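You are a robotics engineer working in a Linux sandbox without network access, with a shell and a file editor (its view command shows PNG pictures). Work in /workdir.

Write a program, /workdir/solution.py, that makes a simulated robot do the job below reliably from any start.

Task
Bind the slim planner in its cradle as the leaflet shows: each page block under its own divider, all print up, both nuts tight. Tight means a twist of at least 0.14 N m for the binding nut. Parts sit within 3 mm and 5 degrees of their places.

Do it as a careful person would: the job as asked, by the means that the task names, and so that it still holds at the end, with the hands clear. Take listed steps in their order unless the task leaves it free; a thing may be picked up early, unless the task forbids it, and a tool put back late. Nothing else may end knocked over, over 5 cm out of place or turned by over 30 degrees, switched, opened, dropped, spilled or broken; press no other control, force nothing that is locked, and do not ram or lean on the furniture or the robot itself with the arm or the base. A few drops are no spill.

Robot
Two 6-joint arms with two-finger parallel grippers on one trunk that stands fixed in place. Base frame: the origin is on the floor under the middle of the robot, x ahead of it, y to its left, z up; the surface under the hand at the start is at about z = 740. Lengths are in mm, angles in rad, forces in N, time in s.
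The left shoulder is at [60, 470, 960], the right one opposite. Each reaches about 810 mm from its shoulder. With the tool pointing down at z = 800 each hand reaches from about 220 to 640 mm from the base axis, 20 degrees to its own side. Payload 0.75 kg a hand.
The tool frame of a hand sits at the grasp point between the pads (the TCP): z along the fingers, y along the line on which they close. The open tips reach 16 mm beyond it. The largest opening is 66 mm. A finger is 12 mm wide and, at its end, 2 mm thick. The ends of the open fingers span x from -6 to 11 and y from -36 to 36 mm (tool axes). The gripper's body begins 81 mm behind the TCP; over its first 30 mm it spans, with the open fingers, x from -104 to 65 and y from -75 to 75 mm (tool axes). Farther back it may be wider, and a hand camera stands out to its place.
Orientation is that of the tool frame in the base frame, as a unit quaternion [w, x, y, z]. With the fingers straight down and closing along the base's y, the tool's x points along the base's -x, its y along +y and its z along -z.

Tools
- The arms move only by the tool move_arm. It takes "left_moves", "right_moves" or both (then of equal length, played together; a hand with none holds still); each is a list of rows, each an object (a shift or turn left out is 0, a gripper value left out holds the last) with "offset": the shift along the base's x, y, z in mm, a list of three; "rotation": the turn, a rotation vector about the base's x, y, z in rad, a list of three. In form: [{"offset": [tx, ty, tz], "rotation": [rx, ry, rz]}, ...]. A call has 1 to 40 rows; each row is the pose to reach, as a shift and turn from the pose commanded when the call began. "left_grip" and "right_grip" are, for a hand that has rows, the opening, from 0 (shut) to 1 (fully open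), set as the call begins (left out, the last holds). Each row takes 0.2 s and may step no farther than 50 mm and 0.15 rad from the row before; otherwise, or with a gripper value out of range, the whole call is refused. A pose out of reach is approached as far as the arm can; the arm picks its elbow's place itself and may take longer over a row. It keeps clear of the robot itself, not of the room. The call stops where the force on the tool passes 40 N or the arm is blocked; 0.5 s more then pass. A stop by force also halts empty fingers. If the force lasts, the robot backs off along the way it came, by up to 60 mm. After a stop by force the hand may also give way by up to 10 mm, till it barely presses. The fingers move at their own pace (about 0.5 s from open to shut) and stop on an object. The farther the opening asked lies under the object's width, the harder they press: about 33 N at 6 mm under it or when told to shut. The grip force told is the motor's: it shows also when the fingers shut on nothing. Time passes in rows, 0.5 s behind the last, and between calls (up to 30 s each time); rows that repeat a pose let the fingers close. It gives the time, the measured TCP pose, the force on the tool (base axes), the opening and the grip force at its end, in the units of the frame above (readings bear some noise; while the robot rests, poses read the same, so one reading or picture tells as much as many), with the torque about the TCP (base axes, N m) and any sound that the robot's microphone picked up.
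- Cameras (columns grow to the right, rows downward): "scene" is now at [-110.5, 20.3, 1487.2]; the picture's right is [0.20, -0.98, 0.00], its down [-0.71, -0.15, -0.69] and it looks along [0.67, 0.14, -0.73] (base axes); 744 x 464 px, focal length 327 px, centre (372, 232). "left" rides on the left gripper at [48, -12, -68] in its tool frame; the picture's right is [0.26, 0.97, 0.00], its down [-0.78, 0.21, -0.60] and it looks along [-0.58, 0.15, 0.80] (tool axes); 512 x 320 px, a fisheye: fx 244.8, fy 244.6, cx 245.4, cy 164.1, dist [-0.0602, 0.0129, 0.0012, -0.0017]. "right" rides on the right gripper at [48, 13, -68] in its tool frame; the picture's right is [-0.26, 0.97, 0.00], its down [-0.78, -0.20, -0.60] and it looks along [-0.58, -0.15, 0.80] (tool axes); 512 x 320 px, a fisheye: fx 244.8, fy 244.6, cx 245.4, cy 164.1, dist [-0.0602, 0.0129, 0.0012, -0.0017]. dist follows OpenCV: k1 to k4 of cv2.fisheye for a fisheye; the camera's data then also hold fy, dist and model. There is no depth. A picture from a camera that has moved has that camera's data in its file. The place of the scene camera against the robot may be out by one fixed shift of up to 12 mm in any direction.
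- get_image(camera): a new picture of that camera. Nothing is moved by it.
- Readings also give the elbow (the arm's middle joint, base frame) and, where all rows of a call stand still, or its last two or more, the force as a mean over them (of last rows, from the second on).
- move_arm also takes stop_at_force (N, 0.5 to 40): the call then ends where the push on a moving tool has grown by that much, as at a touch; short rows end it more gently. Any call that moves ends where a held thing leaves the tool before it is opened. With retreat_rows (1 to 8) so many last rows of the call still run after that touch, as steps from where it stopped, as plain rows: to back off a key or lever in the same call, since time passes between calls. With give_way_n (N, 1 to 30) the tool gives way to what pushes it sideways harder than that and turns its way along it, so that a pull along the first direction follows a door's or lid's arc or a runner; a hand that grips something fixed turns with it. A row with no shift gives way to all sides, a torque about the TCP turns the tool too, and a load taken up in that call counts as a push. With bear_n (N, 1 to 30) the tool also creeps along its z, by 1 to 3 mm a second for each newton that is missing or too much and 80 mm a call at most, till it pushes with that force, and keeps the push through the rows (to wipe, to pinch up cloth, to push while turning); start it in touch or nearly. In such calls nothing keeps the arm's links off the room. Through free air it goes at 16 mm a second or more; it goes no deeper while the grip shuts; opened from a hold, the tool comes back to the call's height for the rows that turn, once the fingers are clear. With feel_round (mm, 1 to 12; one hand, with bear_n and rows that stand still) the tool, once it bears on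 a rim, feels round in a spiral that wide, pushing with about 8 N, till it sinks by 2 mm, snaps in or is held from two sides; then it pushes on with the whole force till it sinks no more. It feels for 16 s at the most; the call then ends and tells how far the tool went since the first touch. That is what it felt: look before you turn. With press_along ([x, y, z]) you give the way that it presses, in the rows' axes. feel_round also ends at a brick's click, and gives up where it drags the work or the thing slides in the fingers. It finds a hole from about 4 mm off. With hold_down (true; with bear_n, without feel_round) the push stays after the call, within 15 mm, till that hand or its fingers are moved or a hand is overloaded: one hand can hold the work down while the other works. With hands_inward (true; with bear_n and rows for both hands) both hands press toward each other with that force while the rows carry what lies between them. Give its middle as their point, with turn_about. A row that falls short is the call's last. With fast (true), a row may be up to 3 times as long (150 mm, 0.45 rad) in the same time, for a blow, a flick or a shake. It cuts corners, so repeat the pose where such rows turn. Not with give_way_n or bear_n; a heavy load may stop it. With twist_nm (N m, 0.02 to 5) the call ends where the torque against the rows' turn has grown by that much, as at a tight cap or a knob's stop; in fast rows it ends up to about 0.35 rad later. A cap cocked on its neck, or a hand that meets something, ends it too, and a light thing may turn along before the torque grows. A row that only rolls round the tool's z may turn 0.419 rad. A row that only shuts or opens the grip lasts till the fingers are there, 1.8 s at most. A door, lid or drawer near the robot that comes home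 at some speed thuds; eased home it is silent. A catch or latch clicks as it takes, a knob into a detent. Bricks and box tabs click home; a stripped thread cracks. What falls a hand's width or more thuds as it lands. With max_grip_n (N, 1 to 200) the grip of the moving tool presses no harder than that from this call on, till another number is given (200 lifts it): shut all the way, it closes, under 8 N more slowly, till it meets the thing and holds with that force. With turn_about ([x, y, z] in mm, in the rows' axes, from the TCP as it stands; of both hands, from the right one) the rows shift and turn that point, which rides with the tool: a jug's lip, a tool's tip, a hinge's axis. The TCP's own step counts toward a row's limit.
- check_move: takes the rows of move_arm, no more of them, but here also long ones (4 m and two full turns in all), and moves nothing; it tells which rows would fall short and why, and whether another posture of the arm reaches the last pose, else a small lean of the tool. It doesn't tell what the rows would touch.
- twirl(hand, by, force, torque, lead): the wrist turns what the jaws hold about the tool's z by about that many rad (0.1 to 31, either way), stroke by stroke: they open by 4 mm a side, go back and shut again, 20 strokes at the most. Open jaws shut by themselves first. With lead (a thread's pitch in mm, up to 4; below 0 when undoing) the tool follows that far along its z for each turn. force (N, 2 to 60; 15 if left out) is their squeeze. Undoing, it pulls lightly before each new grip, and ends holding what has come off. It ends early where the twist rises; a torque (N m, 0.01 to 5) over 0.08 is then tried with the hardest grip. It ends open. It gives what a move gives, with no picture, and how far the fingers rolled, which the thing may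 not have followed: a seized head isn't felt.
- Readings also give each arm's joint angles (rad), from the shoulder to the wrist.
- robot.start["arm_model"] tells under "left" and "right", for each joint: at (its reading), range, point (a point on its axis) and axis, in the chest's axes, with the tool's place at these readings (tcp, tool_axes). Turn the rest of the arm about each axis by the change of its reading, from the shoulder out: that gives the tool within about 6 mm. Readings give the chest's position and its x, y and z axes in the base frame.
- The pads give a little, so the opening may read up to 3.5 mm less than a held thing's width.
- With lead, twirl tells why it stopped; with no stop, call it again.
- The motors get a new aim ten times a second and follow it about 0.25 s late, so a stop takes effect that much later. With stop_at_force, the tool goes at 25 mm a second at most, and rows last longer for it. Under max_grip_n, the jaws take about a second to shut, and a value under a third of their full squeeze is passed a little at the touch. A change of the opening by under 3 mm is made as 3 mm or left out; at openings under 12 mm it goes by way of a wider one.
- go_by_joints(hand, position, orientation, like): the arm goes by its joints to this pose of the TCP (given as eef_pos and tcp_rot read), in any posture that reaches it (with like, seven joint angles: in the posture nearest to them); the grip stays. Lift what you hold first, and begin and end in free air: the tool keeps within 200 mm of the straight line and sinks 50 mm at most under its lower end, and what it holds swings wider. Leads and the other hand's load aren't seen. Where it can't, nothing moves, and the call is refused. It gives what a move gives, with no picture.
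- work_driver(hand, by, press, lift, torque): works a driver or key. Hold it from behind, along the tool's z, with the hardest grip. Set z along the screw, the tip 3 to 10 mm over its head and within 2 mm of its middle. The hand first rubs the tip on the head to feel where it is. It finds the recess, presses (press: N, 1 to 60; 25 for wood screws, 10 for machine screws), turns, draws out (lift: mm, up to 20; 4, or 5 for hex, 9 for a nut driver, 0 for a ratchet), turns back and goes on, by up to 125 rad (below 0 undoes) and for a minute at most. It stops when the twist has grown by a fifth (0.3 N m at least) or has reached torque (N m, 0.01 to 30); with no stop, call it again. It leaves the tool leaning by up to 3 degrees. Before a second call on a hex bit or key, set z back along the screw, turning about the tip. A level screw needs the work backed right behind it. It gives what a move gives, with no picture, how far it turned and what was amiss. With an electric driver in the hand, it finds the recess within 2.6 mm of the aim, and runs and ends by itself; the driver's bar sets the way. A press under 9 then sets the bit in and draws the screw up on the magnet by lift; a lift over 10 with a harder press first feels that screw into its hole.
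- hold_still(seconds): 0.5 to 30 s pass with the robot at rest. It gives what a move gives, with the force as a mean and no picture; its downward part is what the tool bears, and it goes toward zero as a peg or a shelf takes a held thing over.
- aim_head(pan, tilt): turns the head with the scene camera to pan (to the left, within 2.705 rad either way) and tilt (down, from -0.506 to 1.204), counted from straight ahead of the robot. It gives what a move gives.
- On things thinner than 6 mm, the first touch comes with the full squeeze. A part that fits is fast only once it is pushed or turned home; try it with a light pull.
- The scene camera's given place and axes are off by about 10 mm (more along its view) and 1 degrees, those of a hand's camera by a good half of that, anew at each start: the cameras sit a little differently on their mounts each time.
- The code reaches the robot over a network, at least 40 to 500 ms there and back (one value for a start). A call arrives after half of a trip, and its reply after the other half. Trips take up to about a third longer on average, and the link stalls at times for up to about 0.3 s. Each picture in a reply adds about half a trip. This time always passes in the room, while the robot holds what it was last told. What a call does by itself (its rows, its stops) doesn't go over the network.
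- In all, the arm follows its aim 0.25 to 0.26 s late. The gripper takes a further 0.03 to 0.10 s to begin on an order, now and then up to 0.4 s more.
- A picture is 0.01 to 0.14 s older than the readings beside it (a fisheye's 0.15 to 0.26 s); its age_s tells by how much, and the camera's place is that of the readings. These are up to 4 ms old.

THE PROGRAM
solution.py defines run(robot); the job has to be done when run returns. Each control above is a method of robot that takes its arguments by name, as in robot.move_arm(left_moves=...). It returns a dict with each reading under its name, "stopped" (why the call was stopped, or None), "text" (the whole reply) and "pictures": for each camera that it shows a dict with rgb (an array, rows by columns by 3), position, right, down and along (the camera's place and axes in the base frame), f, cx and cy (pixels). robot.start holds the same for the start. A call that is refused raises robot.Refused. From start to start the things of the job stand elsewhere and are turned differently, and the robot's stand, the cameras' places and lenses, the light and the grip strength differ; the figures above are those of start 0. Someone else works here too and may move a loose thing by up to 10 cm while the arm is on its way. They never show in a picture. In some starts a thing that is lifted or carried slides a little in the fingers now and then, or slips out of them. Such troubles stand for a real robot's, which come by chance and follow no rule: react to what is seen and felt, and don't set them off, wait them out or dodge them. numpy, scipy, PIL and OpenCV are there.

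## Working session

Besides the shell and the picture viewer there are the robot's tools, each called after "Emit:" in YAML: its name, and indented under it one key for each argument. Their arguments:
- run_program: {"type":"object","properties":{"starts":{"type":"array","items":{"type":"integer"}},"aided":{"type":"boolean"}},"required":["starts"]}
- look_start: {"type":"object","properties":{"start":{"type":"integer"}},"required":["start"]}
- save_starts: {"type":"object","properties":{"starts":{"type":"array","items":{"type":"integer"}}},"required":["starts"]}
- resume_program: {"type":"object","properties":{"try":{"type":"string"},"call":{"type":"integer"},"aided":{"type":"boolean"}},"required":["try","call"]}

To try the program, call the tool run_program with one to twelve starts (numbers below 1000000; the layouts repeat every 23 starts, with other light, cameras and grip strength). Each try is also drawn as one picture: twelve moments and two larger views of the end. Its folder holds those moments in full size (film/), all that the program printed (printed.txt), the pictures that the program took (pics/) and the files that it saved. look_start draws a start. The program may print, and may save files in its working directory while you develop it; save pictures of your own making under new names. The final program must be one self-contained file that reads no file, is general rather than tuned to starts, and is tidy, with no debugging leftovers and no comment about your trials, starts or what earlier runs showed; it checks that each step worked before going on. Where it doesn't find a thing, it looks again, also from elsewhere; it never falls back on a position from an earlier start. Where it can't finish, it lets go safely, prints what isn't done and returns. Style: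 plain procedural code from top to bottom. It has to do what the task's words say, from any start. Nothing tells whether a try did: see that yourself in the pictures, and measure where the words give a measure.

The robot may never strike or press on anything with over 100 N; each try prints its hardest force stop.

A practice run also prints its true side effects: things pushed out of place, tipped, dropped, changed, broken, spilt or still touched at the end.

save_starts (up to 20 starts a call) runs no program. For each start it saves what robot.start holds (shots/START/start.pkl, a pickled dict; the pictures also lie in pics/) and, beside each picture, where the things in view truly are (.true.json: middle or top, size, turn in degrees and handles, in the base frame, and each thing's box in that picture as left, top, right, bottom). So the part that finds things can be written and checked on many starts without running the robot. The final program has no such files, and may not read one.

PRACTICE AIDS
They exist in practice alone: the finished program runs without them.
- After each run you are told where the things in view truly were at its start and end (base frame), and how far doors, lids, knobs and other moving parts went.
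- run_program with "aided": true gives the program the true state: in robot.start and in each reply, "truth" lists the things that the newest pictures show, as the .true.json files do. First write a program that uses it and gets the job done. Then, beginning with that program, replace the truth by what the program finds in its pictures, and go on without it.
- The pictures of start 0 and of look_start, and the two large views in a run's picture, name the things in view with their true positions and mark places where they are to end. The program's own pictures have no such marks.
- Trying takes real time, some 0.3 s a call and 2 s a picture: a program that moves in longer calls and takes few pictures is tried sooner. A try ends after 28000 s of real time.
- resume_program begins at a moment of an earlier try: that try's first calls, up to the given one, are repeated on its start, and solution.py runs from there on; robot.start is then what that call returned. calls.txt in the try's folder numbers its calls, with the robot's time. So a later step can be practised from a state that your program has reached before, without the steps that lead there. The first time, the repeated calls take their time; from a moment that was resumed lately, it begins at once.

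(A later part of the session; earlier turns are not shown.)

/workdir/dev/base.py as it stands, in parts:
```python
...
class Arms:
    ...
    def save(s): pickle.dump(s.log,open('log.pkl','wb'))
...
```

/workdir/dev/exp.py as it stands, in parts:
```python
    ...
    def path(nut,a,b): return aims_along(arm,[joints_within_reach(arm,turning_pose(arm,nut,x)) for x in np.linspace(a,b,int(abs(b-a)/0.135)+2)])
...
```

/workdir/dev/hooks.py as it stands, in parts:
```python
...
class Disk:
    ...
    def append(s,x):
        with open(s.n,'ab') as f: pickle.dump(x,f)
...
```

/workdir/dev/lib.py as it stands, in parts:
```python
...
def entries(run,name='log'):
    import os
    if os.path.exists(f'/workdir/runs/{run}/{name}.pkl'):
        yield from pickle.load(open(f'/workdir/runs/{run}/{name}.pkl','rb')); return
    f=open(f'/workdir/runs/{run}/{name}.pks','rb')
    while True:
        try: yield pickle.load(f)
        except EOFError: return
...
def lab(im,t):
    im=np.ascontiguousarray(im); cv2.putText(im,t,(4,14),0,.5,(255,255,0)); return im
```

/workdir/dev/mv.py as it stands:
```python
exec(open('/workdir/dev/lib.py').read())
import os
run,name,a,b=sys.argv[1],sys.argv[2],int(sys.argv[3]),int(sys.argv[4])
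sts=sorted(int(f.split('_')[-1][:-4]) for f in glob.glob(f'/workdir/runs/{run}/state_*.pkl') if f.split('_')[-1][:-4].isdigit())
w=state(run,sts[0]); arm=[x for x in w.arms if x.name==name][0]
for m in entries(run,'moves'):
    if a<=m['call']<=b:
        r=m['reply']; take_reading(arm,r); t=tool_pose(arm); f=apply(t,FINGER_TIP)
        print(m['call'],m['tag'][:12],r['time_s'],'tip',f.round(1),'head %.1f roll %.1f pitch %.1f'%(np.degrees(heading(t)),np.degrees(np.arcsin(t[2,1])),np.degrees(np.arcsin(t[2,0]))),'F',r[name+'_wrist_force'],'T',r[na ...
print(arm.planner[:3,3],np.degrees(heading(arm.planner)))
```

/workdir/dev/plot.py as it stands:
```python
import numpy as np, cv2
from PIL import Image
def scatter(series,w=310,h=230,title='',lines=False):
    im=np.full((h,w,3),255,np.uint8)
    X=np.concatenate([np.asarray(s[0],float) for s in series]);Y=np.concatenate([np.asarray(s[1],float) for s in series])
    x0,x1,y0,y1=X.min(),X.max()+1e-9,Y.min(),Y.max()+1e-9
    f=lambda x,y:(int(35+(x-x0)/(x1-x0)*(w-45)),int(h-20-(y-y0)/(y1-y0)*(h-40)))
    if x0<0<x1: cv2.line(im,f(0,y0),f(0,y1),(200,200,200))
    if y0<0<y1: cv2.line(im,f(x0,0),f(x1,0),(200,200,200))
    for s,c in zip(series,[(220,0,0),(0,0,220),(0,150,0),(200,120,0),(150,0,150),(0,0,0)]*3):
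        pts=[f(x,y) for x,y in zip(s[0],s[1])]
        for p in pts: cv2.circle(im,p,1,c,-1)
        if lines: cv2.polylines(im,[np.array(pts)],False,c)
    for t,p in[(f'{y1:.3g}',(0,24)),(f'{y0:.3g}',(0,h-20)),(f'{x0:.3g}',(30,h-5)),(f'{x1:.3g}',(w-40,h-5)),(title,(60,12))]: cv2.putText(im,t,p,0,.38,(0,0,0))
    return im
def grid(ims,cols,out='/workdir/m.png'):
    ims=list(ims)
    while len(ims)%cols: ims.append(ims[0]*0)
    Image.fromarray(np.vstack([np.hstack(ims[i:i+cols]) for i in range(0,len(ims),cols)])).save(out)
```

Emit:
run_program:
  starts: [20,21,22,46,48,49,51,52,57,59,61,63]
  aided: false

```text
start 20: the program ran to its end; ended at 1806 s after 1154 calls; force stops 0; side effects: none; picture: runs/040_start20/film.png
truly, at the start (base frame, mm): page block middle [480.0, -206.0, 760.0], turned -90.0 degrees; tab divider middle [480.0, 300.0, 758.0], turned -90.0 degrees; page block middle [621.0, 270.0, 760.0], turned 0.0 degrees; tab divider middle [480.0, -120.0, 758.0], turned -90.0 degrees; page block middle [480.0, 214.0, 760.0], turned -90.0 degrees; tab divider middle [480.0, -300.0, 758.0], turned -90.0 degrees; page block middle [621.0, 80.0, 760.0], turned 0.0 degrees; tab divider middle [480.0, 120.0, 758.0], turned -90.0 degrees; planner front cover middle [625.0, -110.0, 758.0], turned 0.0 degrees; binding nut middle [648.0, -363.0, 754.0], turned 171.0 degrees; binding nut middle [481.0, -360.0, 754.0], turned -72.0 degrees; planner back cover middle [485.0, 0.0, 788.0], turned -90.0 degrees; binding board middle [525.0, 0.0, 753.0], turned -90.0 degrees
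truly, at the end (base frame, mm): page block middle [487.0, 2.0, 769.0], turned -91.0 degrees; tab divider middle [487.0, -2.0, 774.0], turned -90.0 degrees; page block middle [487.0, 3.0, 778.0], turned -90.0 degrees; tab divider middle [486.0, -1.0, 783.0], turned -90.0 degrees; page block middle [487.0, 3.0, 787.0], turned -90.0 degrees; tab divider middle [487.0, -1.0, 792.0], turned -90.0 degrees; page block middle [487.0, 3.0, 796.0], turned -90.0 degrees; tab divider middle [487.0, -1.0, 801.0], turned -90.0 degrees; planner front cover middle [486.0, 0.0, 803.0], turned -90.0 degrees; binding nut middle [536.0, 20.0, 810.0], turned 110.0 degrees; binding nut middle [436.0, 20.0, 810.0], turned -169.0 degrees; caddy middle [335.0, -730.0, 757.0], turned -90.0 degrees; burnisher middle [185.0, -690.0, 752.0], turned -86.0 degrees
The planner is bound.
SUMMARY calls 1154
END calls 1154 rss 220 cpu 55 wall 4836 recoveries 0

start 21: the program ran to its end; ended at 1998 s after 1070 calls; force stops 0; side effects: none; picture: runs/040_start21/film.png
truly, at the start (base frame, mm): page block middle [480.0, -206.0, 760.0], turned -90.0 degrees; tab divider middle [480.0, 300.0, 758.0], turned -90.0 degrees; page block middle [621.0, 270.0, 760.0], turned 0.0 degrees; tab divider middle [480.0, -120.0, 758.0], turned -90.0 degrees; page block middle [480.0, 214.0, 760.0], turned -90.0 degrees; tab divider middle [480.0, -300.0, 758.0], turned -90.0 degrees; page block middle [621.0, 80.0, 760.0], turned 0.0 degrees; tab divider middle [480.0, 120.0, 758.0], turned -90.0 degrees; planner front cover middle [625.0, -110.0, 758.0], turned 0.0 degrees; binding nut middle [647.0, -231.0, 754.0], turned 171.0 degrees; binding nut middle [608.0, -350.0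, 754.0], turned 176.0 degrees; planner back cover middle [485.0, 0.0, 788.0], turned -90.0 degrees; binding board middle [525.0, 0.0, 753.0], turned -90.0 degrees
truly, at the end (base frame, mm): page block middle [486.0, 3.0, 769.0], turned -91.0 degrees; tab divider middle [486.0, -1.0, 774.0], turned -90.0 degrees; page block middle [486.0, 3.0, 778.0], turned -90.0 degrees; tab divider middle [486.0, -1.0, 783.0], turned -90.0 degrees; page block middle [486.0, 4.0, 787.0], turned -90.0 degrees; tab divider middle [486.0, 0.0, 792.0], turned -90.0 degrees; page block middle [486.0, 4.0, 796.0], turned -90.0 degrees; tab divider middle [486.0, 0.0, 801.0], turned -90.0 degrees; planner front cover middle [485.0, 1.0, 803.0], turned -90.0 degrees; binding nut middle [536.0, 21.0, 810.0], turned 123.0 degrees; binding nut middle [436.0, 21.0, 810.0], turned 111.0 degrees; caddy middle [335.0, -730.0, 757.0], turned -90.0 degrees; burnisher middle [185.0, -690.0, 752.0], turned -86.0 degrees
The planner is bound.
SUMMARY calls 1070
END calls 1070 rss 221 cpu 56 wall 4829 recoveries 0

start 22: the program ran to its end; ended at 2083 s after 1108 calls; force stops 0; side effects: none; picture: runs/040_start22/film.png
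truly, at the start (base frame, mm): page block middle [480.0, -207.0, 760.0], turned -90.0 degrees; tab divider middle [480.0, 299.0, 758.0], turned -90.0 degrees; page block middle [622.0, 270.0, 760.0], turned 0.0 degrees; tab divider middle [480.0, -121.0, 758.0], turned -90.0 degrees; page block middle [480.0, 213.0, 760.0], turned -90.0 degrees; tab divider middle [480.0, -301.0, 758.0], turned -90.0 degrees; page block middle [622.0, 80.0, 760.0], turned 0.0 degrees; tab divider middle [480.0, 119.0, 758.0], turned -90.0 degrees; planner front cover middle [625.0, -110.0, 758.0], turned 0.0 degrees; binding nut middle [658.0, -371.0, 754.0], turned -22.0 degrees; binding nut middle [540.0, -373.0, 754.0], turned -160.0 degrees; planner back cover middle [485.0, 0.0, 788.0], turned -90.0 degrees; binding board middle [525.0, 0.0, 753.0], turned -90.0 degrees
truly, at the end (base frame, mm): page block middle [486.0, 3.0, 769.0], turned -91.0 degrees; tab divider middle [486.0, -1.0, 774.0], turned -91.0 degrees; page block middle [486.0, 3.0, 778.0], turned -91.0 degrees; tab divider middle [486.0, -1.0, 783.0], turned -90.0 degrees; page block middle [487.0, 3.0, 787.0], turned -90.0 degrees; tab divider middle [486.0, -1.0, 792.0], turned -90.0 degrees; page block middle [486.0, 3.0, 796.0], turned -90.0 degrees; tab divider middle [486.0, -1.0, 801.0], turned -90.0 degrees; planner front cover middle [486.0, 0.0, 803.0], turned -90.0 degrees; binding nut middle [536.0, 20.0, 810.0], turned -90.0 degrees; binding nut middle [436.0, 20.0, 810.0], turned -121.0 degrees; caddy middle [335.0, -730.0, 757.0], turned -90.0 degrees; burnisher middle [185.0, -690.0, 752.0], turned -86.0 degrees
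The planner is bound.
SUMMARY calls 1108
END calls 1108 rss 222 cpu 59 wall 5774 recoveries 0

start 46: the program ran to its end; ended at 1762 s after 1137 calls; force stops 0; side effects: none; picture: runs/040_start46/film.png
truly, at the start (base frame, mm): page block middle [480.0, -206.0, 760.0], turned -90.0 degrees; tab divider middle [480.0, 300.0, 758.0], turned -90.0 degrees; page block middle [621.0, 270.0, 760.0], turned 0.0 degrees; tab divider middle [480.0, -120.0, 758.0], turned -90.0 degrees; page block middle [480.0, 214.0, 760.0], turned -90.0 degrees; tab divider middle [480.0, -300.0, 758.0], turned -90.0 degrees; page block middle [621.0, 80.0, 760.0], turned 0.0 degrees; tab divider middle [480.0, 120.0, 758.0], turned -90.0 degrees; planner front cover middle [625.0, -110.0, 758.0], turned 0.0 degrees; binding nut middle [674.0, -305.0, 754.0], turned 144.0 degrees; binding nut middle [579.0, -237.0, 754.0], turned -172.0 degrees; caddy middle [335.0, -730.0, 757.0], turned -90.0 degrees; planner back cover middle [485.0, 0.0, 788.0], turned -90.0 degrees; burnisher middle [185.0, -690.0, 752.0], turned -86.0 degrees; binding board middle [525.0, 0.0, 753.0], turned -90.0 degrees
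truly, at the end (base frame, mm): page block middle [486.0, 3.0, 769.0], turned -90.0 degrees; tab divider middle [486.0, -1.0, 774.0], turned -90.0 degrees; page block middle [486.0, 4.0, 778.0], turned -91.0 degrees; tab divider middle [486.0, 0.0, 783.0], turned -91.0 degrees; page block middle [486.0, 3.0, 787.0], turned -91.0 degrees; tab divider middle [486.0, -1.0, 792.0], turned -91.0 degrees; page block middle [486.0, 3.0, 796.0], turned -90.0 degrees; tab divider middle [486.0, -1.0, 801.0], turned -90.0 degrees; planner front cover middle [486.0, 0.0, 803.0], turned -90.0 degrees; binding nut middle [436.0, 21.0, 810.0], turned 114.0 degrees; binding nut middle [536.0, 20.0, 810.0], turned -177.0 degrees; caddy middle [335.0, -730.0, 757.0], turned -90.0 degrees; burnisher middle [185.0, -690.0, 752.0], turned -86.0 degrees
The planner is bound.
SUMMARY calls 1137
END calls 1137 rss 220 cpu 58 wall 4724 recoveries 0

start 48: the program ran to its end; ended at 1882 s after 1155 calls; force stops 0; side effects: none; picture: runs/040_start48/film.png
truly, at the start (base frame, mm): page block middle [480.0, -207.0, 760.0], turned -90.0 degrees; tab divider middle [480.0, 299.0, 758.0], turned -90.0 degrees; page block middle [622.0, 270.0, 760.0], turned 0.0 degrees; tab divider middle [480.0, -121.0, 758.0], turned -90.0 degrees; page block middle [480.0, 213.0, 760.0], turned -90.0 degrees; tab divider middle [480.0, -301.0, 758.0], turned -90.0 degrees; page block middle [622.0, 80.0, 760.0], turned 0.0 degrees; tab divider middle [480.0, 119.0, 758.0], turned -90.0 degrees; planner front cover middle [625.0, -110.0, 758.0], turned 0.0 degrees; binding nut middle [648.0, -253.0, 754.0], turned 8.0 degrees; binding nut middle [646.0, -388.0, 750.0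], turned -145.0 degrees; planner back cover middle [485.0, 0.0, 788.0], turned -90.0 degrees; binding board middle [525.0, 0.0, 753.0], turned -90.0 degrees
truly, at the end (base frame, mm): page block middle [487.0, 2.0, 769.0], turned -91.0 degrees; tab divider middle [487.0, -2.0, 774.0], turned -91.0 degrees; page block middle [487.0, 2.0, 778.0], turned -91.0 degrees; tab divider middle [486.0, -2.0, 783.0], turned -91.0 degrees; page block middle [487.0, 2.0, 787.0], turned -91.0 degrees; tab divider middle [487.0, -2.0, 792.0], turned -91.0 degrees; page block middle [487.0, 2.0, 796.0], turned -91.0 degrees; tab divider middle [487.0, -1.0, 801.0], turned -90.0 degrees; planner front cover middle [486.0, -1.0, 803.0], turned -90.0 degrees; binding nut middle [537.0, 19.0, 810.0], turned -9.0 degrees; binding nut middle [437.0, 20.0, 810.0], turned 19.0 degrees; caddy middle [335.0, -730.0, 757.0], turned -90.0 degrees; burnisher middle [185.0, -690.0, 752.0], turned -86.0 degrees
The planner is bound.
SUMMARY calls 1155
END calls 1155 rss 223 cpu 61 wall 4889 recoveries 0

start 49: the program ran to its end; ended at 1917 s after 1214 calls; force stops 0; side effects: none; picture: runs/040_start49/film.png
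truly, at the start (base frame, mm): page block middle [480.0, -207.0, 760.0], turned -90.0 degrees; tab divider middle [480.0, 299.0, 758.0], turned -90.0 degrees; page block middle [622.0, 270.0, 760.0], turned 0.0 degrees; tab divider middle [480.0, -121.0, 758.0], turned -90.0 degrees; page block middle [480.0, 213.0, 760.0], turned -90.0 degrees; tab divider middle [480.0, -301.0, 758.0], turned -90.0 degrees; page block middle [622.0, 80.0, 760.0], turned 0.0 degrees; tab divider middle [480.0, 119.0, 758.0], turned -90.0 degrees; planner front cover middle [625.0, -110.0, 758.0], turned 0.0 degrees; binding nut middle [628.0, -333.0, 754.0], turned 126.0 degrees; binding nut middle [525.0, -389.0, 749.0], turned 142.0 degrees; planner back cover middle [485.0, 0.0, 788.0], turned -90.0 degrees; binding board middle [525.0, 0.0, 753.0], turned -90.0 degrees
truly, at the end (base frame, mm): page block middle [485.0, 4.0, 769.0], turned -91.0 degrees; tab divider middle [485.0, -1.0, 774.0], turned -91.0 degrees; page block middle [484.0, 4.0, 778.0], turned -91.0 degrees; tab divider middle [485.0, 0.0, 783.0], turned -91.0 degrees; page block middle [484.0, 4.0, 787.0], turned -91.0 degrees; tab divider middle [485.0, 0.0, 792.0], turned -91.0 degrees; page block middle [485.0, 4.0, 796.0], turned -90.0 degrees; planner front cover middle [484.0, 1.0, 803.0], turned -90.0 degrees; binding nut middle [535.0, 21.0, 810.0], turned 144.0 degrees; binding nut middle [435.0, 22.0, 810.0], turned -162.0 degrees; caddy middle [335.0, -730.0, 757.0], turned -90.0 degrees; burnisher middle [185.0, -690.0, 752.0], turned -86.0 degrees
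.
The planner is bound.
SUMMARY calls 1214
END calls 1214 rss 220 cpu 51 wall 5053 recoveries 1

start 51: the program ran to its end; ended at 1754 s after 1128 calls; force stops 0; side effects: none; picture: runs/040_start51/film.png
truly, at the start (base frame, mm): page block middle [480.0, -207.0, 760.0], turned -90.0 degrees; tab divider middle [480.0, 299.0, 758.0], turned -90.0 degrees; page block middle [622.0, 270.0, 760.0], turned 0.0 degrees; tab divider middle [480.0, -121.0, 758.0], turned -90.0 degrees; page block middle [480.0, 213.0, 760.0], turned -90.0 degrees; tab divider middle [480.0, -301.0, 758.0], turned -90.0 degrees; page block middle [622.0, 80.0, 760.0], turned 0.0 degrees; tab divider middle [480.0, 119.0, 758.0], turned -90.0 degrees; planner front cover middle [625.0, -110.0, 758.0], turned 0.0 degrees; binding nut middle [668.0, -295.0, 754.0], turned -22.0 degrees; binding nut middle [593.0, -393.0, 745.0], turned 144.0 degrees; planner back cover middle [485.0, 0.0, 788.0], turned -90.0 degrees; binding board middle [525.0, 0.0, 753.0], turned -90.0 degrees
truly, at the end (base frame, mm): page block middle [486.0, 3.0, 769.0], turned -91.0 degrees; tab divider middle [486.0, -1.0, 774.0], turned -91.0 degrees; page block middle [486.0, 3.0, 778.0], turned -91.0 degrees; tab divider middle [486.0, -1.0, 783.0], turned -91.0 degrees; page block middle [486.0, 3.0, 787.0], turned -91.0 degrees; tab divider middle [486.0, -1.0, 792.0], turned -91.0 degrees; page block middle [486.0, 3.0, 796.0], turned -90.0 degrees; tab divider middle [486.0, -1.0, 801.0], turned -90.0 degrees; planner front cover middle [486.0, 0.0, 803.0], turned -90.0 degrees; binding nut middle [536.0, 20.0, 810.0], turned -38.0 degrees; binding nut middle [436.0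, 20.0, 810.0], turned 63.0 degrees; caddy middle [335.0, -730.0, 757.0], turned -90.0 degrees; burnisher middle [185.0, -690.0, 752.0], turned -86.0 degrees
The planner is bound.
SUMMARY calls 1128
END calls 1128 rss 221 cpu 54 wall 4637 recoveries 0

start 52: the program ran to its end; ended at 1941 s after 1173 calls; force stops 0; side effects: none; picture: runs/040_start52/film.png
truly, at the start (base frame, mm): page block middle [480.0, -207.0, 760.0], turned -90.0 degrees; tab divider middle [480.0, 299.0, 758.0], turned -90.0 degrees; page block middle [622.0, 270.0, 760.0], turned 0.0 degrees; tab divider middle [480.0, -121.0, 758.0], turned -90.0 degrees; page block middle [480.0, 213.0, 760.0], turned -90.0 degrees; tab divider middle [480.0, -301.0, 758.0], turned -90.0 degrees; page block middle [622.0, 80.0, 760.0], turned 0.0 degrees; tab divider middle [480.0, 119.0, 758.0], turned -90.0 degrees; planner front cover middle [625.0, -110.0, 758.0], turned 0.0 degrees; binding nut middle [653.0, -390.0, 749.0], turned 95.0 degrees; binding nut middle [494.0, -394.0, 749.0], turned 5.0 degrees; planner back cover middle [485.0, 0.0, 788.0], turned -90.0 degrees; binding board middle [525.0, 0.0, 753.0], turned -90.0 degrees
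truly, at the end (base frame, mm): page block middle [486.0, 3.0, 769.0], turned -91.0 degrees; tab divider middle [486.0, -1.0, 774.0], turned -91.0 degrees; page block middle [486.0, 3.0, 778.0], turned -91.0 degrees; tab divider middle [487.0, -1.0, 783.0], turned -91.0 degrees; page block middle [486.0, 3.0, 787.0], turned -91.0 degrees; tab divider middle [487.0, -1.0, 792.0], turned -91.0 degrees; page block middle [486.0, 3.0, 796.0], turned -91.0 degrees; tab divider middle [486.0, -1.0, 801.0], turned -91.0 degrees; planner front cover middle [486.0, -1.0, 803.0], turned -91.0 degrees; binding nut middle [536.0, 20.0, 810.0], turned 123.0 degrees; binding nut middle [436.0, 20.0, 810.0], turned 90.0 degrees; caddy middle [335.0, -730.0, 757.0], turned -90.0 degrees; burnisher middle [185.0, -690.0, 752.0], turned -86.0 degrees
.
.
The planner is bound.
SUMMARY calls 1173
END calls 1173 rss 220 cpu 60 wall 5459 recoveries 2

start 57: the program ran to its end; ended at 1824 s after 1161 calls; force stops 0; side effects: none; picture: runs/040_start57/film.png
truly, at the start (base frame, mm): page block middle [480.0, -207.0, 760.0], turned -90.0 degrees; tab divider middle [480.0, 299.0, 758.0], turned -90.0 degrees; page block middle [622.0, 270.0, 760.0], turned 0.0 degrees; tab divider middle [480.0, -121.0, 758.0], turned -90.0 degrees; page block middle [480.0, 213.0, 760.0], turned -90.0 degrees; tab divider middle [480.0, -301.0, 758.0], turned -90.0 degrees; page block middle [622.0, 80.0, 760.0], turned 0.0 degrees; tab divider middle [480.0, 119.0, 758.0], turned -90.0 degrees; planner front cover middle [625.0, -110.0, 758.0], turned 0.0 degrees; binding nut middle [466.0, -395.0, 745.0], turned -78.0 degrees; binding nut middle [588.0, -394.0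, 745.0], turned 9.0 degrees; planner back cover middle [485.0, 0.0, 788.0], turned -90.0 degrees; binding board middle [525.0, 0.0, 753.0], turned -90.0 degrees
truly, at the end (base frame, mm): page block middle [487.0, 2.0, 769.0], turned -91.0 degrees; tab divider middle [487.0, -2.0, 774.0], turned -91.0 degrees; page block middle [487.0, 2.0, 778.0], turned -91.0 degrees; tab divider middle [487.0, -2.0, 783.0], turned -91.0 degrees; page block middle [487.0, 2.0, 787.0], turned -91.0 degrees; tab divider middle [487.0, -2.0, 792.0], turned -91.0 degrees; page block middle [487.0, 2.0, 796.0], turned -91.0 degrees; tab divider middle [487.0, -1.0, 801.0], turned -90.0 degrees; planner front cover middle [487.0, -1.0, 803.0], turned -90.0 degrees; binding nut middle [537.0, 19.0, 810.0], turned 166.0 degrees; binding nut middle [437.0, 20.0, 810.0], turned -104.0 degrees; caddy middle [335.0, -730.0, 757.0], turned -90.0 degrees; burnisher middle [185.0, -690.0, 752.0], turned -86.0 degrees
The planner is bound.
SUMMARY calls 1161
END calls 1161 rss 222 cpu 58 wall 4654 recoveries 0

start 59: the program ran to its end; ended at 1791 s after 1127 calls; force stops 0; side effects: none; picture: runs/040_start59/film.png
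truly, at the start (base frame, mm): page block middle [480.0, -206.0, 760.0], turned -90.0 degrees; tab divider middle [480.0, 300.0, 758.0], turned -90.0 degrees; page block middle [621.0, 270.0, 760.0], turned 0.0 degrees; tab divider middle [480.0, -120.0, 758.0], turned -90.0 degrees; page block middle [480.0, 214.0, 760.0], turned -90.0 degrees; tab divider middle [480.0, -300.0, 758.0], turned -90.0 degrees; page block middle [621.0, 80.0, 760.0], turned 0.0 degrees; tab divider middle [480.0, 120.0, 758.0], turned -90.0 degrees; planner front cover middle [625.0, -110.0, 758.0], turned 0.0 degrees; binding nut middle [686.0, -228.0, 749.0], turned 90.0 degrees; binding nut middle [474.0, -364.0, 754.0], turned -173.0 degrees; planner back cover middle [485.0, 0.0, 788.0], turned -90.0 degrees; binding board middle [525.0, 0.0, 753.0], turned -90.0 degrees
truly, at the end (base frame, mm): page block middle [487.0, 2.0, 769.0], turned -90.0 degrees; tab divider middle [487.0, -2.0, 774.0], turned -90.0 degrees; page block middle [487.0, 2.0, 778.0], turned -90.0 degrees; tab divider middle [487.0, -1.0, 783.0], turned -90.0 degrees; page block middle [486.0, 3.0, 787.0], turned -90.0 degrees; tab divider middle [487.0, -1.0, 792.0], turned -90.0 degrees; page block middle [487.0, 3.0, 796.0], turned -90.0 degrees; tab divider middle [487.0, -1.0, 801.0], turned -90.0 degrees; planner front cover middle [486.0, 0.0, 803.0], turned -90.0 degrees; binding nut middle [436.0, 20.0, 810.0], turned -47.0 degrees; binding nut middle [536.0, 20.0, 810.0], turned -96.0 degrees; caddy middle [335.0, -730.0, 757.0], turned -90.0 degrees; burnisher middle [185.0, -690.0, 752.0], turned -86.0 degrees
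The planner is bound.
SUMMARY calls 1127
END calls 1127 rss 221 cpu 62 wall 4660 recoveries 0

start 61: the program ran to its end; ended at 1962 s after 1132 calls; force stops 0; side effects: none; picture: runs/040_start61/film.png
truly, at the start (base frame, mm): page block middle [480.0, -207.0, 760.0], turned -90.0 degrees; tab divider middle [480.0, 299.0, 758.0], turned -90.0 degrees; page block middle [622.0, 270.0, 760.0], turned 0.0 degrees; tab divider middle [480.0, -121.0, 758.0], turned -90.0 degrees; page block middle [480.0, 213.0, 760.0], turned -90.0 degrees; tab divider middle [480.0, -301.0, 758.0], turned -90.0 degrees; page block middle [622.0, 80.0, 760.0], turned 0.0 degrees; tab divider middle [480.0, 119.0, 758.0], turned -90.0 degrees; planner front cover middle [625.0, -110.0, 758.0], turned 0.0 degrees; binding nut middle [641.0, -285.0, 754.0], turned 50.0 degrees; binding nut middle [481.0, -392.0, 749.0], turned 1.0 degrees; planner back cover middle [485.0, 0.0, 788.0], turned -90.0 degrees; binding board middle [525.0, 0.0, 753.0], turned -90.0 degrees
truly, at the end (base frame, mm): page block middle [486.0, 3.0, 769.0], turned -91.0 degrees; tab divider middle [487.0, -2.0, 774.0], turned -91.0 degrees; page block middle [486.0, 2.0, 778.0], turned -90.0 degrees; tab divider middle [487.0, -1.0, 783.0], turned -90.0 degrees; page block middle [486.0, 2.0, 787.0], turned -90.0 degrees; tab divider middle [487.0, -2.0, 792.0], turned -90.0 degrees; page block middle [486.0, 2.0, 796.0], turned -90.0 degrees; tab divider middle [487.0, -1.0, 801.0], turned -90.0 degrees; planner front cover middle [486.0, -1.0, 803.0], turned -90.0 degrees; binding nut middle [536.0, 20.0, 810.0], turned 43.0 degrees; binding nut middle [436.0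, 20.0, 810.0], turned -28.0 degrees; caddy middle [335.0, -730.0, 757.0], turned -90.0 degrees; burnisher middle [185.0, -690.0, 752.0], turned -86.0 degrees
The planner is bound.
SUMMARY calls 1132
END calls 1132 rss 221 cpu 60 wall 4941 recoveries 0

start 63: the program ran to its end; ended at 2128 s after 1188 calls; force stops 0; side effects: none; picture: runs/040_start63/film.png
truly, at the start (base frame, mm): page block middle [480.0, -207.0, 760.0], turned -90.0 degrees; tab divider middle [480.0, 299.0, 758.0], turned -90.0 degrees; page block middle [622.0, 270.0, 760.0], turned 0.0 degrees; tab divider middle [480.0, -121.0, 758.0], turned -90.0 degrees; page block middle [480.0, 213.0, 760.0], turned -90.0 degrees; tab divider middle [480.0, -301.0, 758.0], turned -90.0 degrees; page block middle [622.0, 80.0, 760.0], turned 0.0 degrees; tab divider middle [480.0, 119.0, 758.0], turned -90.0 degrees; planner front cover middle [625.0, -110.0, 758.0], turned 0.0 degrees; binding nut middle [603.0, -240.0, 754.0], turned -130.0 degrees; binding nut middle [581.0, -368.0, 754.0], turned 169.0 degrees; planner back cover middle [485.0, 0.0, 788.0], turned -90.0 degrees; binding board middle [525.0, 0.0, 753.0], turned -90.0 degrees
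truly, at the end (base frame, mm): page block middle [486.0, 4.0, 769.0], turned -90.0 degrees; tab divider middle [486.0, 0.0, 774.0], turned -90.0 degrees; page block middle [486.0, 4.0, 778.0], turned -90.0 degrees; tab divider middle [486.0, 0.0, 783.0], turned -90.0 degrees; page block middle [486.0, 4.0, 787.0], turned -90.0 degrees; tab divider middle [486.0, 0.0, 792.0], turned -90.0 degrees; page block middle [486.0, 4.0, 796.0], turned -90.0 degrees; planner front cover middle [486.0, 0.0, 803.0], turned -90.0 degrees; binding nut middle [436.0, 21.0, 810.0], turned 146.0 degrees; binding nut middle [536.0, 20.0, 810.0], turned 90.0 degrees; caddy middle [335.0, -730.0, 757.0], turned -90.0 degrees; burnisher middle [185.0, -690.0, 752.0], turned -86.0 degrees
.
The planner is bound.
SUMMARY calls 1188
END calls 1188 rss 220 cpu 58 wall 5551 recoveries 1
```

```bash
cd /workdir && grep -H -E "Trying|While|SOUND|settle failed|start_on_posts False|LOST|relocate" runs/040_start*/trace.txt | cut -c10-190; python3 - <<'E'
import re,glob
for f in sorted(glob.glob('/workdir/runs/040_start*/trace.txt')):
    t=open(f).read(); parts=re.split(r'STATE \d+ \(\d+s\) screw',t)[1:]
    out=[]
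    for p in parts:
        s=re.findall(r'stroke (\d+) (\S+) (\S+);',p); z=re.findall(r'on post \[ *(\S+) +(\S+) +(\S+?) *\]',p)
        out.append(f"{len(s)}: "+' '.join(x[2] for x in s[-5:])+f" z{z[-1][2] if z else ''}")
    print(f.split('/')[-2][9:],' | '.join(out))
E
```

```text
start20/trace.txt:  [471] settle failed (1.3, 1.0, 0.015, 0.02) [ 1.11 -0.27 -1.79  0.85 -0.43 -0.49]
start20/trace.txt:  [489] settle failed (2.5, 1.5, 0.03, 0.03) [ 1.51  0.74 -1.06 -0.33 -0.66  0.57]
start21/trace.txt:  [202] start_on_posts False [ 0.6 -1.6  1.8  0.2 -2.  -0.1]
start22/trace.txt:  [455] settle failed (1.3, 1.0, 0.015, 0.02) [ 0.46 -0.43 -1.55  1.17 -0.62 -0.86]
start49/trace.txt:[510] Trying again: the left arm did not get through: stopped in row 3 (left hand): the held thing left the tool; the commanded pose is now the measured one.
start49/trace.txt:  [682] settle failed (0.35, 1.5, 0.025, 0.1) [-0.33 -0.58 -0.99 -0.09 -1.82  0.99]
start49/trace.txt:  [709] settle failed (0.35, 1.5, 0.025, 0.1) [ 0.17 -0.2  -1.97  0.42 -2.88  1.05]
start49/trace.txt:  [804] settle failed (0.35, 1.5, 0.025, 0.1) [-0.53  0.98  1.51  0.29 -1.87  1.13]
start52/trace.txt:  [452] settle failed (1.3, 1.0, 0.015, 0.02) [ 0.67 -0.22 -1.41  0.97  0.44 -0.31]
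start52/trace.txt:[454] Trying again: the left arm did not get through: stopped in row 3 (left hand): the held thing left the tool; the commanded pose is now the measured one.
start52/trace.txt:[579] Trying again: the right arm did not get through: stopped in row 5 (right hand): the held thing left the tool; the commanded pose is now the measured one.
start52/trace.txt:While letting go: the left arm did not get through: stopped in row 1 (right hand): the held thing left the tool; the commanded pose is now the measured one.
start52/trace.txt:  [602] relocate [ 474.68 -117.62  760.42    0.      0.      3.15]
start57/trace.txt:  [622] start_on_posts False [-1.2 -1.2 -4.7  1.   3.2 -0.4]
start57/trace.txt:  [651] settle failed (0.5, 2.5, 0.015, 0.008) [ 0.2  -1.66 -5.14 -1.09  0.59 -0.26]
start57/trace.txt:  [737] settle failed (0.35, 1.5, 0.025, 0.1) [ 0.57 -0.36 -0.45  0.1   1.47 -0.66]
start59/trace.txt:  [445] settle failed (1.3, 1.0, 0.015, 0.02) [ 1.24 -1.24 -1.32  1.06  0.36 -0.42]
start63/trace.txt:[144] Trying again: the right arm did not get through: stopped in row 5 (right hand): the held thing left the tool; the commanded pose is now the measured one.
start63/trace.txt:  [400] settle failed (0.5, 2.5, 0.015, 0.008) [ 1.61  0.03  0.46 -0.21  0.17  0.27]
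start63/trace.txt:  [450] start_on_posts False [-0.5 -1.2 -5.3 -1.9 -2.8  0. ]
start63/trace.txt:  [504] settle failed (1.3, 1.0, 0.015, 0.02) [ 0.65 -2.37 -0.94  0.83  0.16 -0.1 ]
20 26: -0.09 0.08 0.08 0.27 0.3 z-4.3 | 18: -0.05 -0.03 0.18 0.33 0.28 z-4.3 | 2: 0.33 0.27 z-4.4
21 24: -0.01 -0.02 0.13 0.21 0.24 z-4.5 | 17: 0.02 0.01 -0.0 0.25 0.34 z-4.3 | 2: 0.27 0.31 z-4.3
22 25: 0.05 0.07 0.08 0.37 0.39 z-4.9 | 17: 0.11 0.15 0.14 0.33 0.33 z-5.1 | 2: 0.34 0.26 z-4.4
46 25: 0.01 0.03 0.04 0.25 0.3 z-4.4 | 18: -0.03 0.13 0.19 0.28 0.25 z-4.5 | 4: 0.23 0.2 0.19 0.3 z-4.5
48 26: -0.09 -0.08 -0.04 0.22 0.25 z-4.2 | 17: -0.03 0.05 0.1 0.3 0.36 z-5. | 3: 0.18 0.23 0.24 z-4.1
49 25: 0.03 0.04 0.12 0.32 0.28 z-4.7 | 17: 0.03 0.02 0.17 0.22 0.27 z-5.2 | 2: 0.26 0.26 z-4.7
51 26: 0.02 0.02 0.21 0.25 0.25 z-4.9 | 17: 0.07 0.04 0.13 0.22 0.34 z-4.7 | 2: 0.24 0.23 z-4.9
52 26: -0.05 0.06 0.14 0.29 0.32 z-4.5 | 18: -0.02 0.14 0.18 0.41 0.33 z-4.8 | 2: 0.43 0.32 z-4.4
57 26: -0.04 -0.09 0.09 0.31 0.23 z-4.2 | 18: 0.07 -0.04 0.16 0.26 0.31 z-4.1 | 3: 0.2 0.23 0.22 z-3.9
59 25: -0.02 -0.06 -0.06 0.24 0.3 z-3.5 | 18: 0.05 0.05 0.16 0.27 0.39 z-4.7 | 2: 0.24 0.26 z-3.7
61 25: -0.04 -0.02 0.06 0.29 0.24 z-4.7 | 17: 0.0 -0.07 0.03 0.24 0.33 z-4.5 | 4: 0.21 0.2 0.22 0.35 z-4.7
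63 25: -0.01 0.05 0.0 0.23 0.25 z-4.2 | 17: -0.03 -0.04 -0.01 0.22 0.27 z-4.5 | 3: 0.25 0.17 0.22 z-4.8
```

View /workdir/runs/040_start49/film.png

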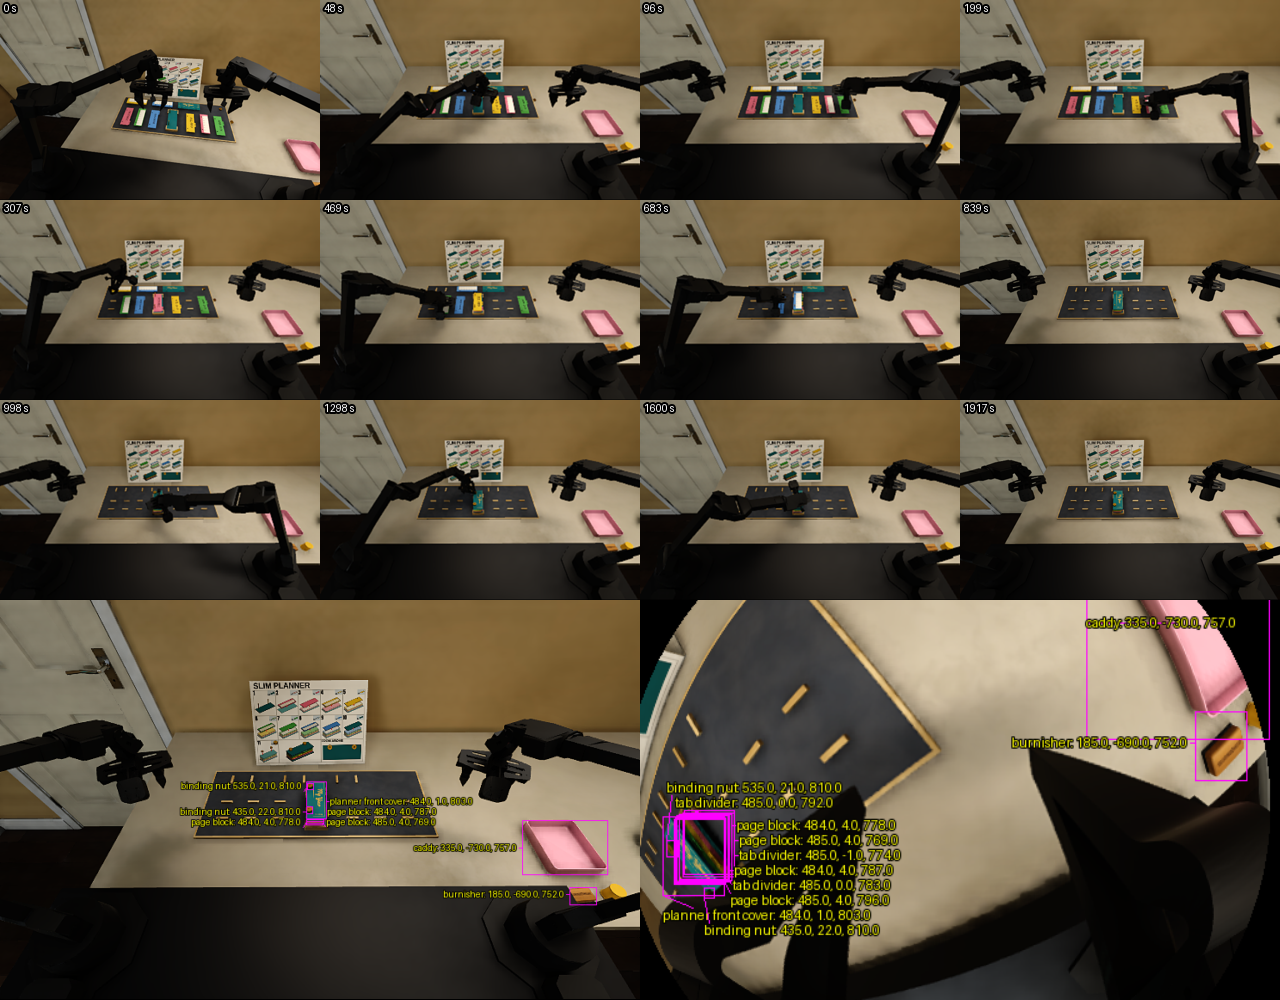

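```bash
cd /workdir && for x in "49 510" "52 454" "52 579" "63 144"; do set -- $x; grep -B3 -A6 "^\[$2\]" runs/040_start$1/trace.txt | cut -c1-150; echo; done; python3 dev/mv.py 040_start49 left 506 512 | cut -c1-150; python3 dev/mv.py 040_start52 left 451 456 | cut -c1-150;  python3 dev/mv.py 040_start52 right 576 582 | cut -c1-150; python3 dev/mv.py 040_start63 right 141 146 | cut -c1-150
```

```text
   on stack blue block [ 0.  0.  0. -0.] 0.92 0.01    touch -1.5
STATE 497 (938s) blue divider
  [505] approach left tip [ 6.  -5.5] rest None
[510] Trying again: the left arm did not get through: stopped in row 3 (left hand): the held thing left the tool; the commanded pose is now the measur
  [522] approach left tip [ 6.  -5.5] rest None
  [539] start_on_posts True [-1.   1.  -7.8  0.8  0.7  0.1]
   on stack blue divider [ 0.  2.  0. -0.] 0.86 0.12    touch -1.2
STATE 550 (1027s) front cover
  [560] approach right tip [-34.   -6.4] rest [ 475. -118.    0.]
  [577] lay_down 

STATE 429 (818s) blue block
  [441] approach left tip [24.   -8.75] rest [477. 304.  -0.]
  [452] settle failed (1.3, 1.0, 0.015, 0.02) [ 0.67 -0.22 -1.41  0.97  0.44 -0.31]
[454] Trying again: the left arm did not get through: stopped in row 3 (left hand): the held thing left the tool; the commanded pose is now the measur
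  [468] approach left tip [24.   -7.85] rest [477. 304.  -0.]
  [478] lay_down slid [ 0.1 -0.2 -1.3  2.1 -1.1 -0. ] open 50.4
  [483] lay_down 
  [492] approach left tip [ 6.  -9.5] rest None
  [512] start_on_posts True [-0.5  0.7 -7.2  0.9  0.7  0.2]
   on stack blue block [0. 0. 0. 0.] 0.86 0.01    touch -1.3

   on stack blue divider [0. 2. 0. 0.] 0.83 0.12    touch -1.0
STATE 559 (1084s) front cover
  [569] approach right tip [-34.    -6.84] rest [ 475. -117.   -0.]
[579] Trying again: the right arm did not get through: stopped in row 5 (right hand): the held thing left the tool; the commanded pose is now the meas
While letting go: the left arm did not get through: stopped in row 1 (right hand): the held thing left the tool; the commanded pose is now the measure
  [602] relocate [ 474.68 -117.62  760.42    0.      0.      3.15]
  [608] approach right tip [ 6.  -5.5] rest None
  [627] start_on_posts True [-0.8 -0.1 -8.7 -0.7  0.8 -0.1]
   on stack front cover [0. 0. 0. 0.] 0.74 0.0    touch -1.5
STATE 638 (1267s) nut 50.0

  [130] see_planner [-0.11 -0.14  0.94  0.    0.    0.02]
STATE 130 (301s) pink block
  [138] approach right tip [ 6.  -9.5] rest None
[144] Trying again: the right arm did not get through: stopped in row 5 (right hand): the held thing left the tool; the commanded pose is now the meas
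   on stack pink block [12.    8.   24.    0.07] 0.0 0.92   [162] approach right tip [ 6.  -9.5] rest None
  [172]  slid [ 0.2  0.2 -4.9 -0.5 -2.8 -0.1] open 50.2
  [180] start_on_posts True [-1.2 -1.3 -7.3 -1.   1.1 -0.1]
   on stack pink block [ 0.  0.  0. -0.] 0.84 0.05    touch -1.0
STATE 198 (428s) pink divider
  [207] approach left tip [ 6.  -5.5] rest None

506  677.1 tip [480.7 122.4 750.5] head 0.1 roll 0.1 pitch 29.9 F [-4.2, 3.8, 2.4] T [0.14, 0.04, 0.11] 66.1 
507  678.1 tip [481.5 120.6 752.7] head -0.4 roll 0.2 pitch 30.0 F [1.9, -2.3, -4.0] T [-0.14, 0.0, -0.11] 66.1 
508  679.1 tip [480.9 121.9 752.8] head 0.2 roll 0.1 pitch 29.8 F [-0.1, 1.1, -1.2] T [-0.12, -0.04, -0.1] 66.1 
509  681.3 tip [481.8 121.1 753.9] head 0.4 roll 0.2 pitch 29.9 F [-0.1, -0.3, 0.5] T [-0.1, 0.03, -0.03] 50.0 
510  683.3 tip [481.7 121.3 784.5] head 0.4 roll 0.0 pitch 29.9 F [0.2, 0.0, 0.3] T [-0.05, 0.04, -0.01] 30.1 stopped in row 3 (left hand): the held t
511 let_go 684.6 tip [482.5 120.1 786.4] head 0.6 roll 0.2 pitch 29.9 F [0.5, -1.4, -2.9] T [0.13, 0.04, 0.09] 40.2 
512 let_go 686.2 tip [486.6 115.  875.8] head 1.0 roll 1.4 pitch 30.9 F [-0.2, 0.8, -3.0] T [-0.14, -0.13, -0.09] 40.2 
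[480.3   -1.22 765.94] 0.0014688409660404613
451  620.6 tip [617.  104.2 757. ] head -94.3 roll -9.3 pitch 29.3 F [0.3, 0.8, 1.4] T [-0.12, -0.01, 0.09] 65.3 
452  621.7 tip [617.4 103.3 757.3] head -95.1 roll -9.9 pitch 29.9 F [10.3, -2.6, 4.3] T [0.11, 0.36, -0.17] 65.7 
453  623.6 tip [617.1 103.6 756.8] head -95.1 roll -9.9 pitch 29.7 F [-2.2, 1.7, 0.1] T [-0.08, -0.07, 0.04] 50.4 
454  625.6 tip [616.1 104.6 788.3] head -94.9 roll -9.7 pitch 29.6 F [-2.5, 1.3, 0.0] T [0.04, -0.04, 0.0] 26.2 stopped in row 3 (left hand): the held
455 let_go 626.8 tip [619.2 102.7 794.9] head -95.5 roll -10.4 pitch 30.0 F [-4.1, 1.0, -1.9] T [0.02, -0.08, 0.05] 36.1 
456 let_go 628.4 tip [625.9  99.5 879.5] head -96.1 roll -11.9 pitch 30.8 F [-1.4, -0.5, -3.2] T [-0.06, -0.11, 0.04] 36.1 
[480.24   0.04 768.45] -0.14250125123838947
576 lay_down 792.8 tip [ 382.8 -232.1  857.4] head -141.8 roll 5.0 pitch 30.0 F [6.3, 5.5, -2.7] T [-0.05, 0.08, -0.01] 59.0 
577 lay_down 797.6 tip [ 448.1 -146.8  860. ] head -10.3 roll 4.5 pitch 29.8 F [5.3, 6.1, -1.8] T [-0.07, 0.07, -0.13] 59.0 
578 lay_down 798.9 tip [ 441.8 -117.   860.8] head 2.0 roll 4.3 pitch 29.7 F [4.3, 6.3, -1.9] T [-0.12, 0.0, -0.07] 59.0 
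579 lay_down 801.7 tip [ 440.  -118.4  785.8] head 2.2 roll 4.6 pitch 29.4 F [0.4, 0.6, -0.1] T [0.0, 0.07, -0.02] 30.4 stopped in row 5 (right hand):
580 let_go 802.7 tip [ 439.5 -117.8  785.3] head 2.2 roll 4.4 pitch 29.2 F [-0.6, 0.1, -0.5] T [0.03, 0.04, 0.02] 4.8 stopped in row 1 (right hand): t
581 let_go 804.0 tip [ 439.8 -117.9  785.5] head 2.1 roll 4.4 pitch 29.4 F [0.3, 0.8, 0.0] T [0.01, 0.01, 0.01] 0.0 
[480.16  -0.95 768.52] -0.06950327339004413
141  223.3 tip [ 485.3 -207.9  784.7] head -0.6 roll 0.0 pitch 29.8 F [2.7, 0.9, -5.4] T [0.09, -0.06, 0.13] 50.2 
144  227.5 tip [ 485.9 -207.2  863.3] head -0.5 roll -0.1 pitch 30.0 F [-0.2, 0.0, -0.3] T [-0.12, 0.03, -0.05] 27.2 stopped in row 5 (right hand): th
145 let_go 228.8 tip [ 485.9 -207.3  863.3] head -0.5 roll -0.1 pitch 30.0 F [0.2, 0.7, 0.3] T [-0.17, 0.03, -0.06] 0.0 
[485.    -1.89 767.5 ] -0.3129266357121243
```

```bash
cd /workdir && cat > dev/t53.py <<'E'
exec(open('/workdir/dev/lib.py').read())
import os
ims={}
for run in sorted(r for r in os.listdir('runs') if r[:3] in('036','039','040')):
    s=int(run.split('start')[1])%23
    if s in ims or not os.path.exists(f'runs/{run}/log.pks'): continue
    e=next(e for e in entries(run) if e['kind']=='scene')
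    ims[s]=lab(cv2.resize(e['pic']['rgb'][80:182,295:450],(248,163),interpolation=cv2.INTER_CUBIC),str(s))
L=[ims[k] for k in sorted(ims)]; print(sorted(ims)); L+=[L[0]*0]*(-len(L)%6)
Image.fromarray(np.vstack([np.hstack(L[i:i+6]) for i in range(0,len(L),6)])).save('m.png')
E
python3 dev/t53.py
```

```text
[0, 1, 2, 3, 4, 5, 6, 7, 8, 9, 10, 11, 12, 13, 14, 15, 16, 17, 18, 19, 20, 21, 22]
```

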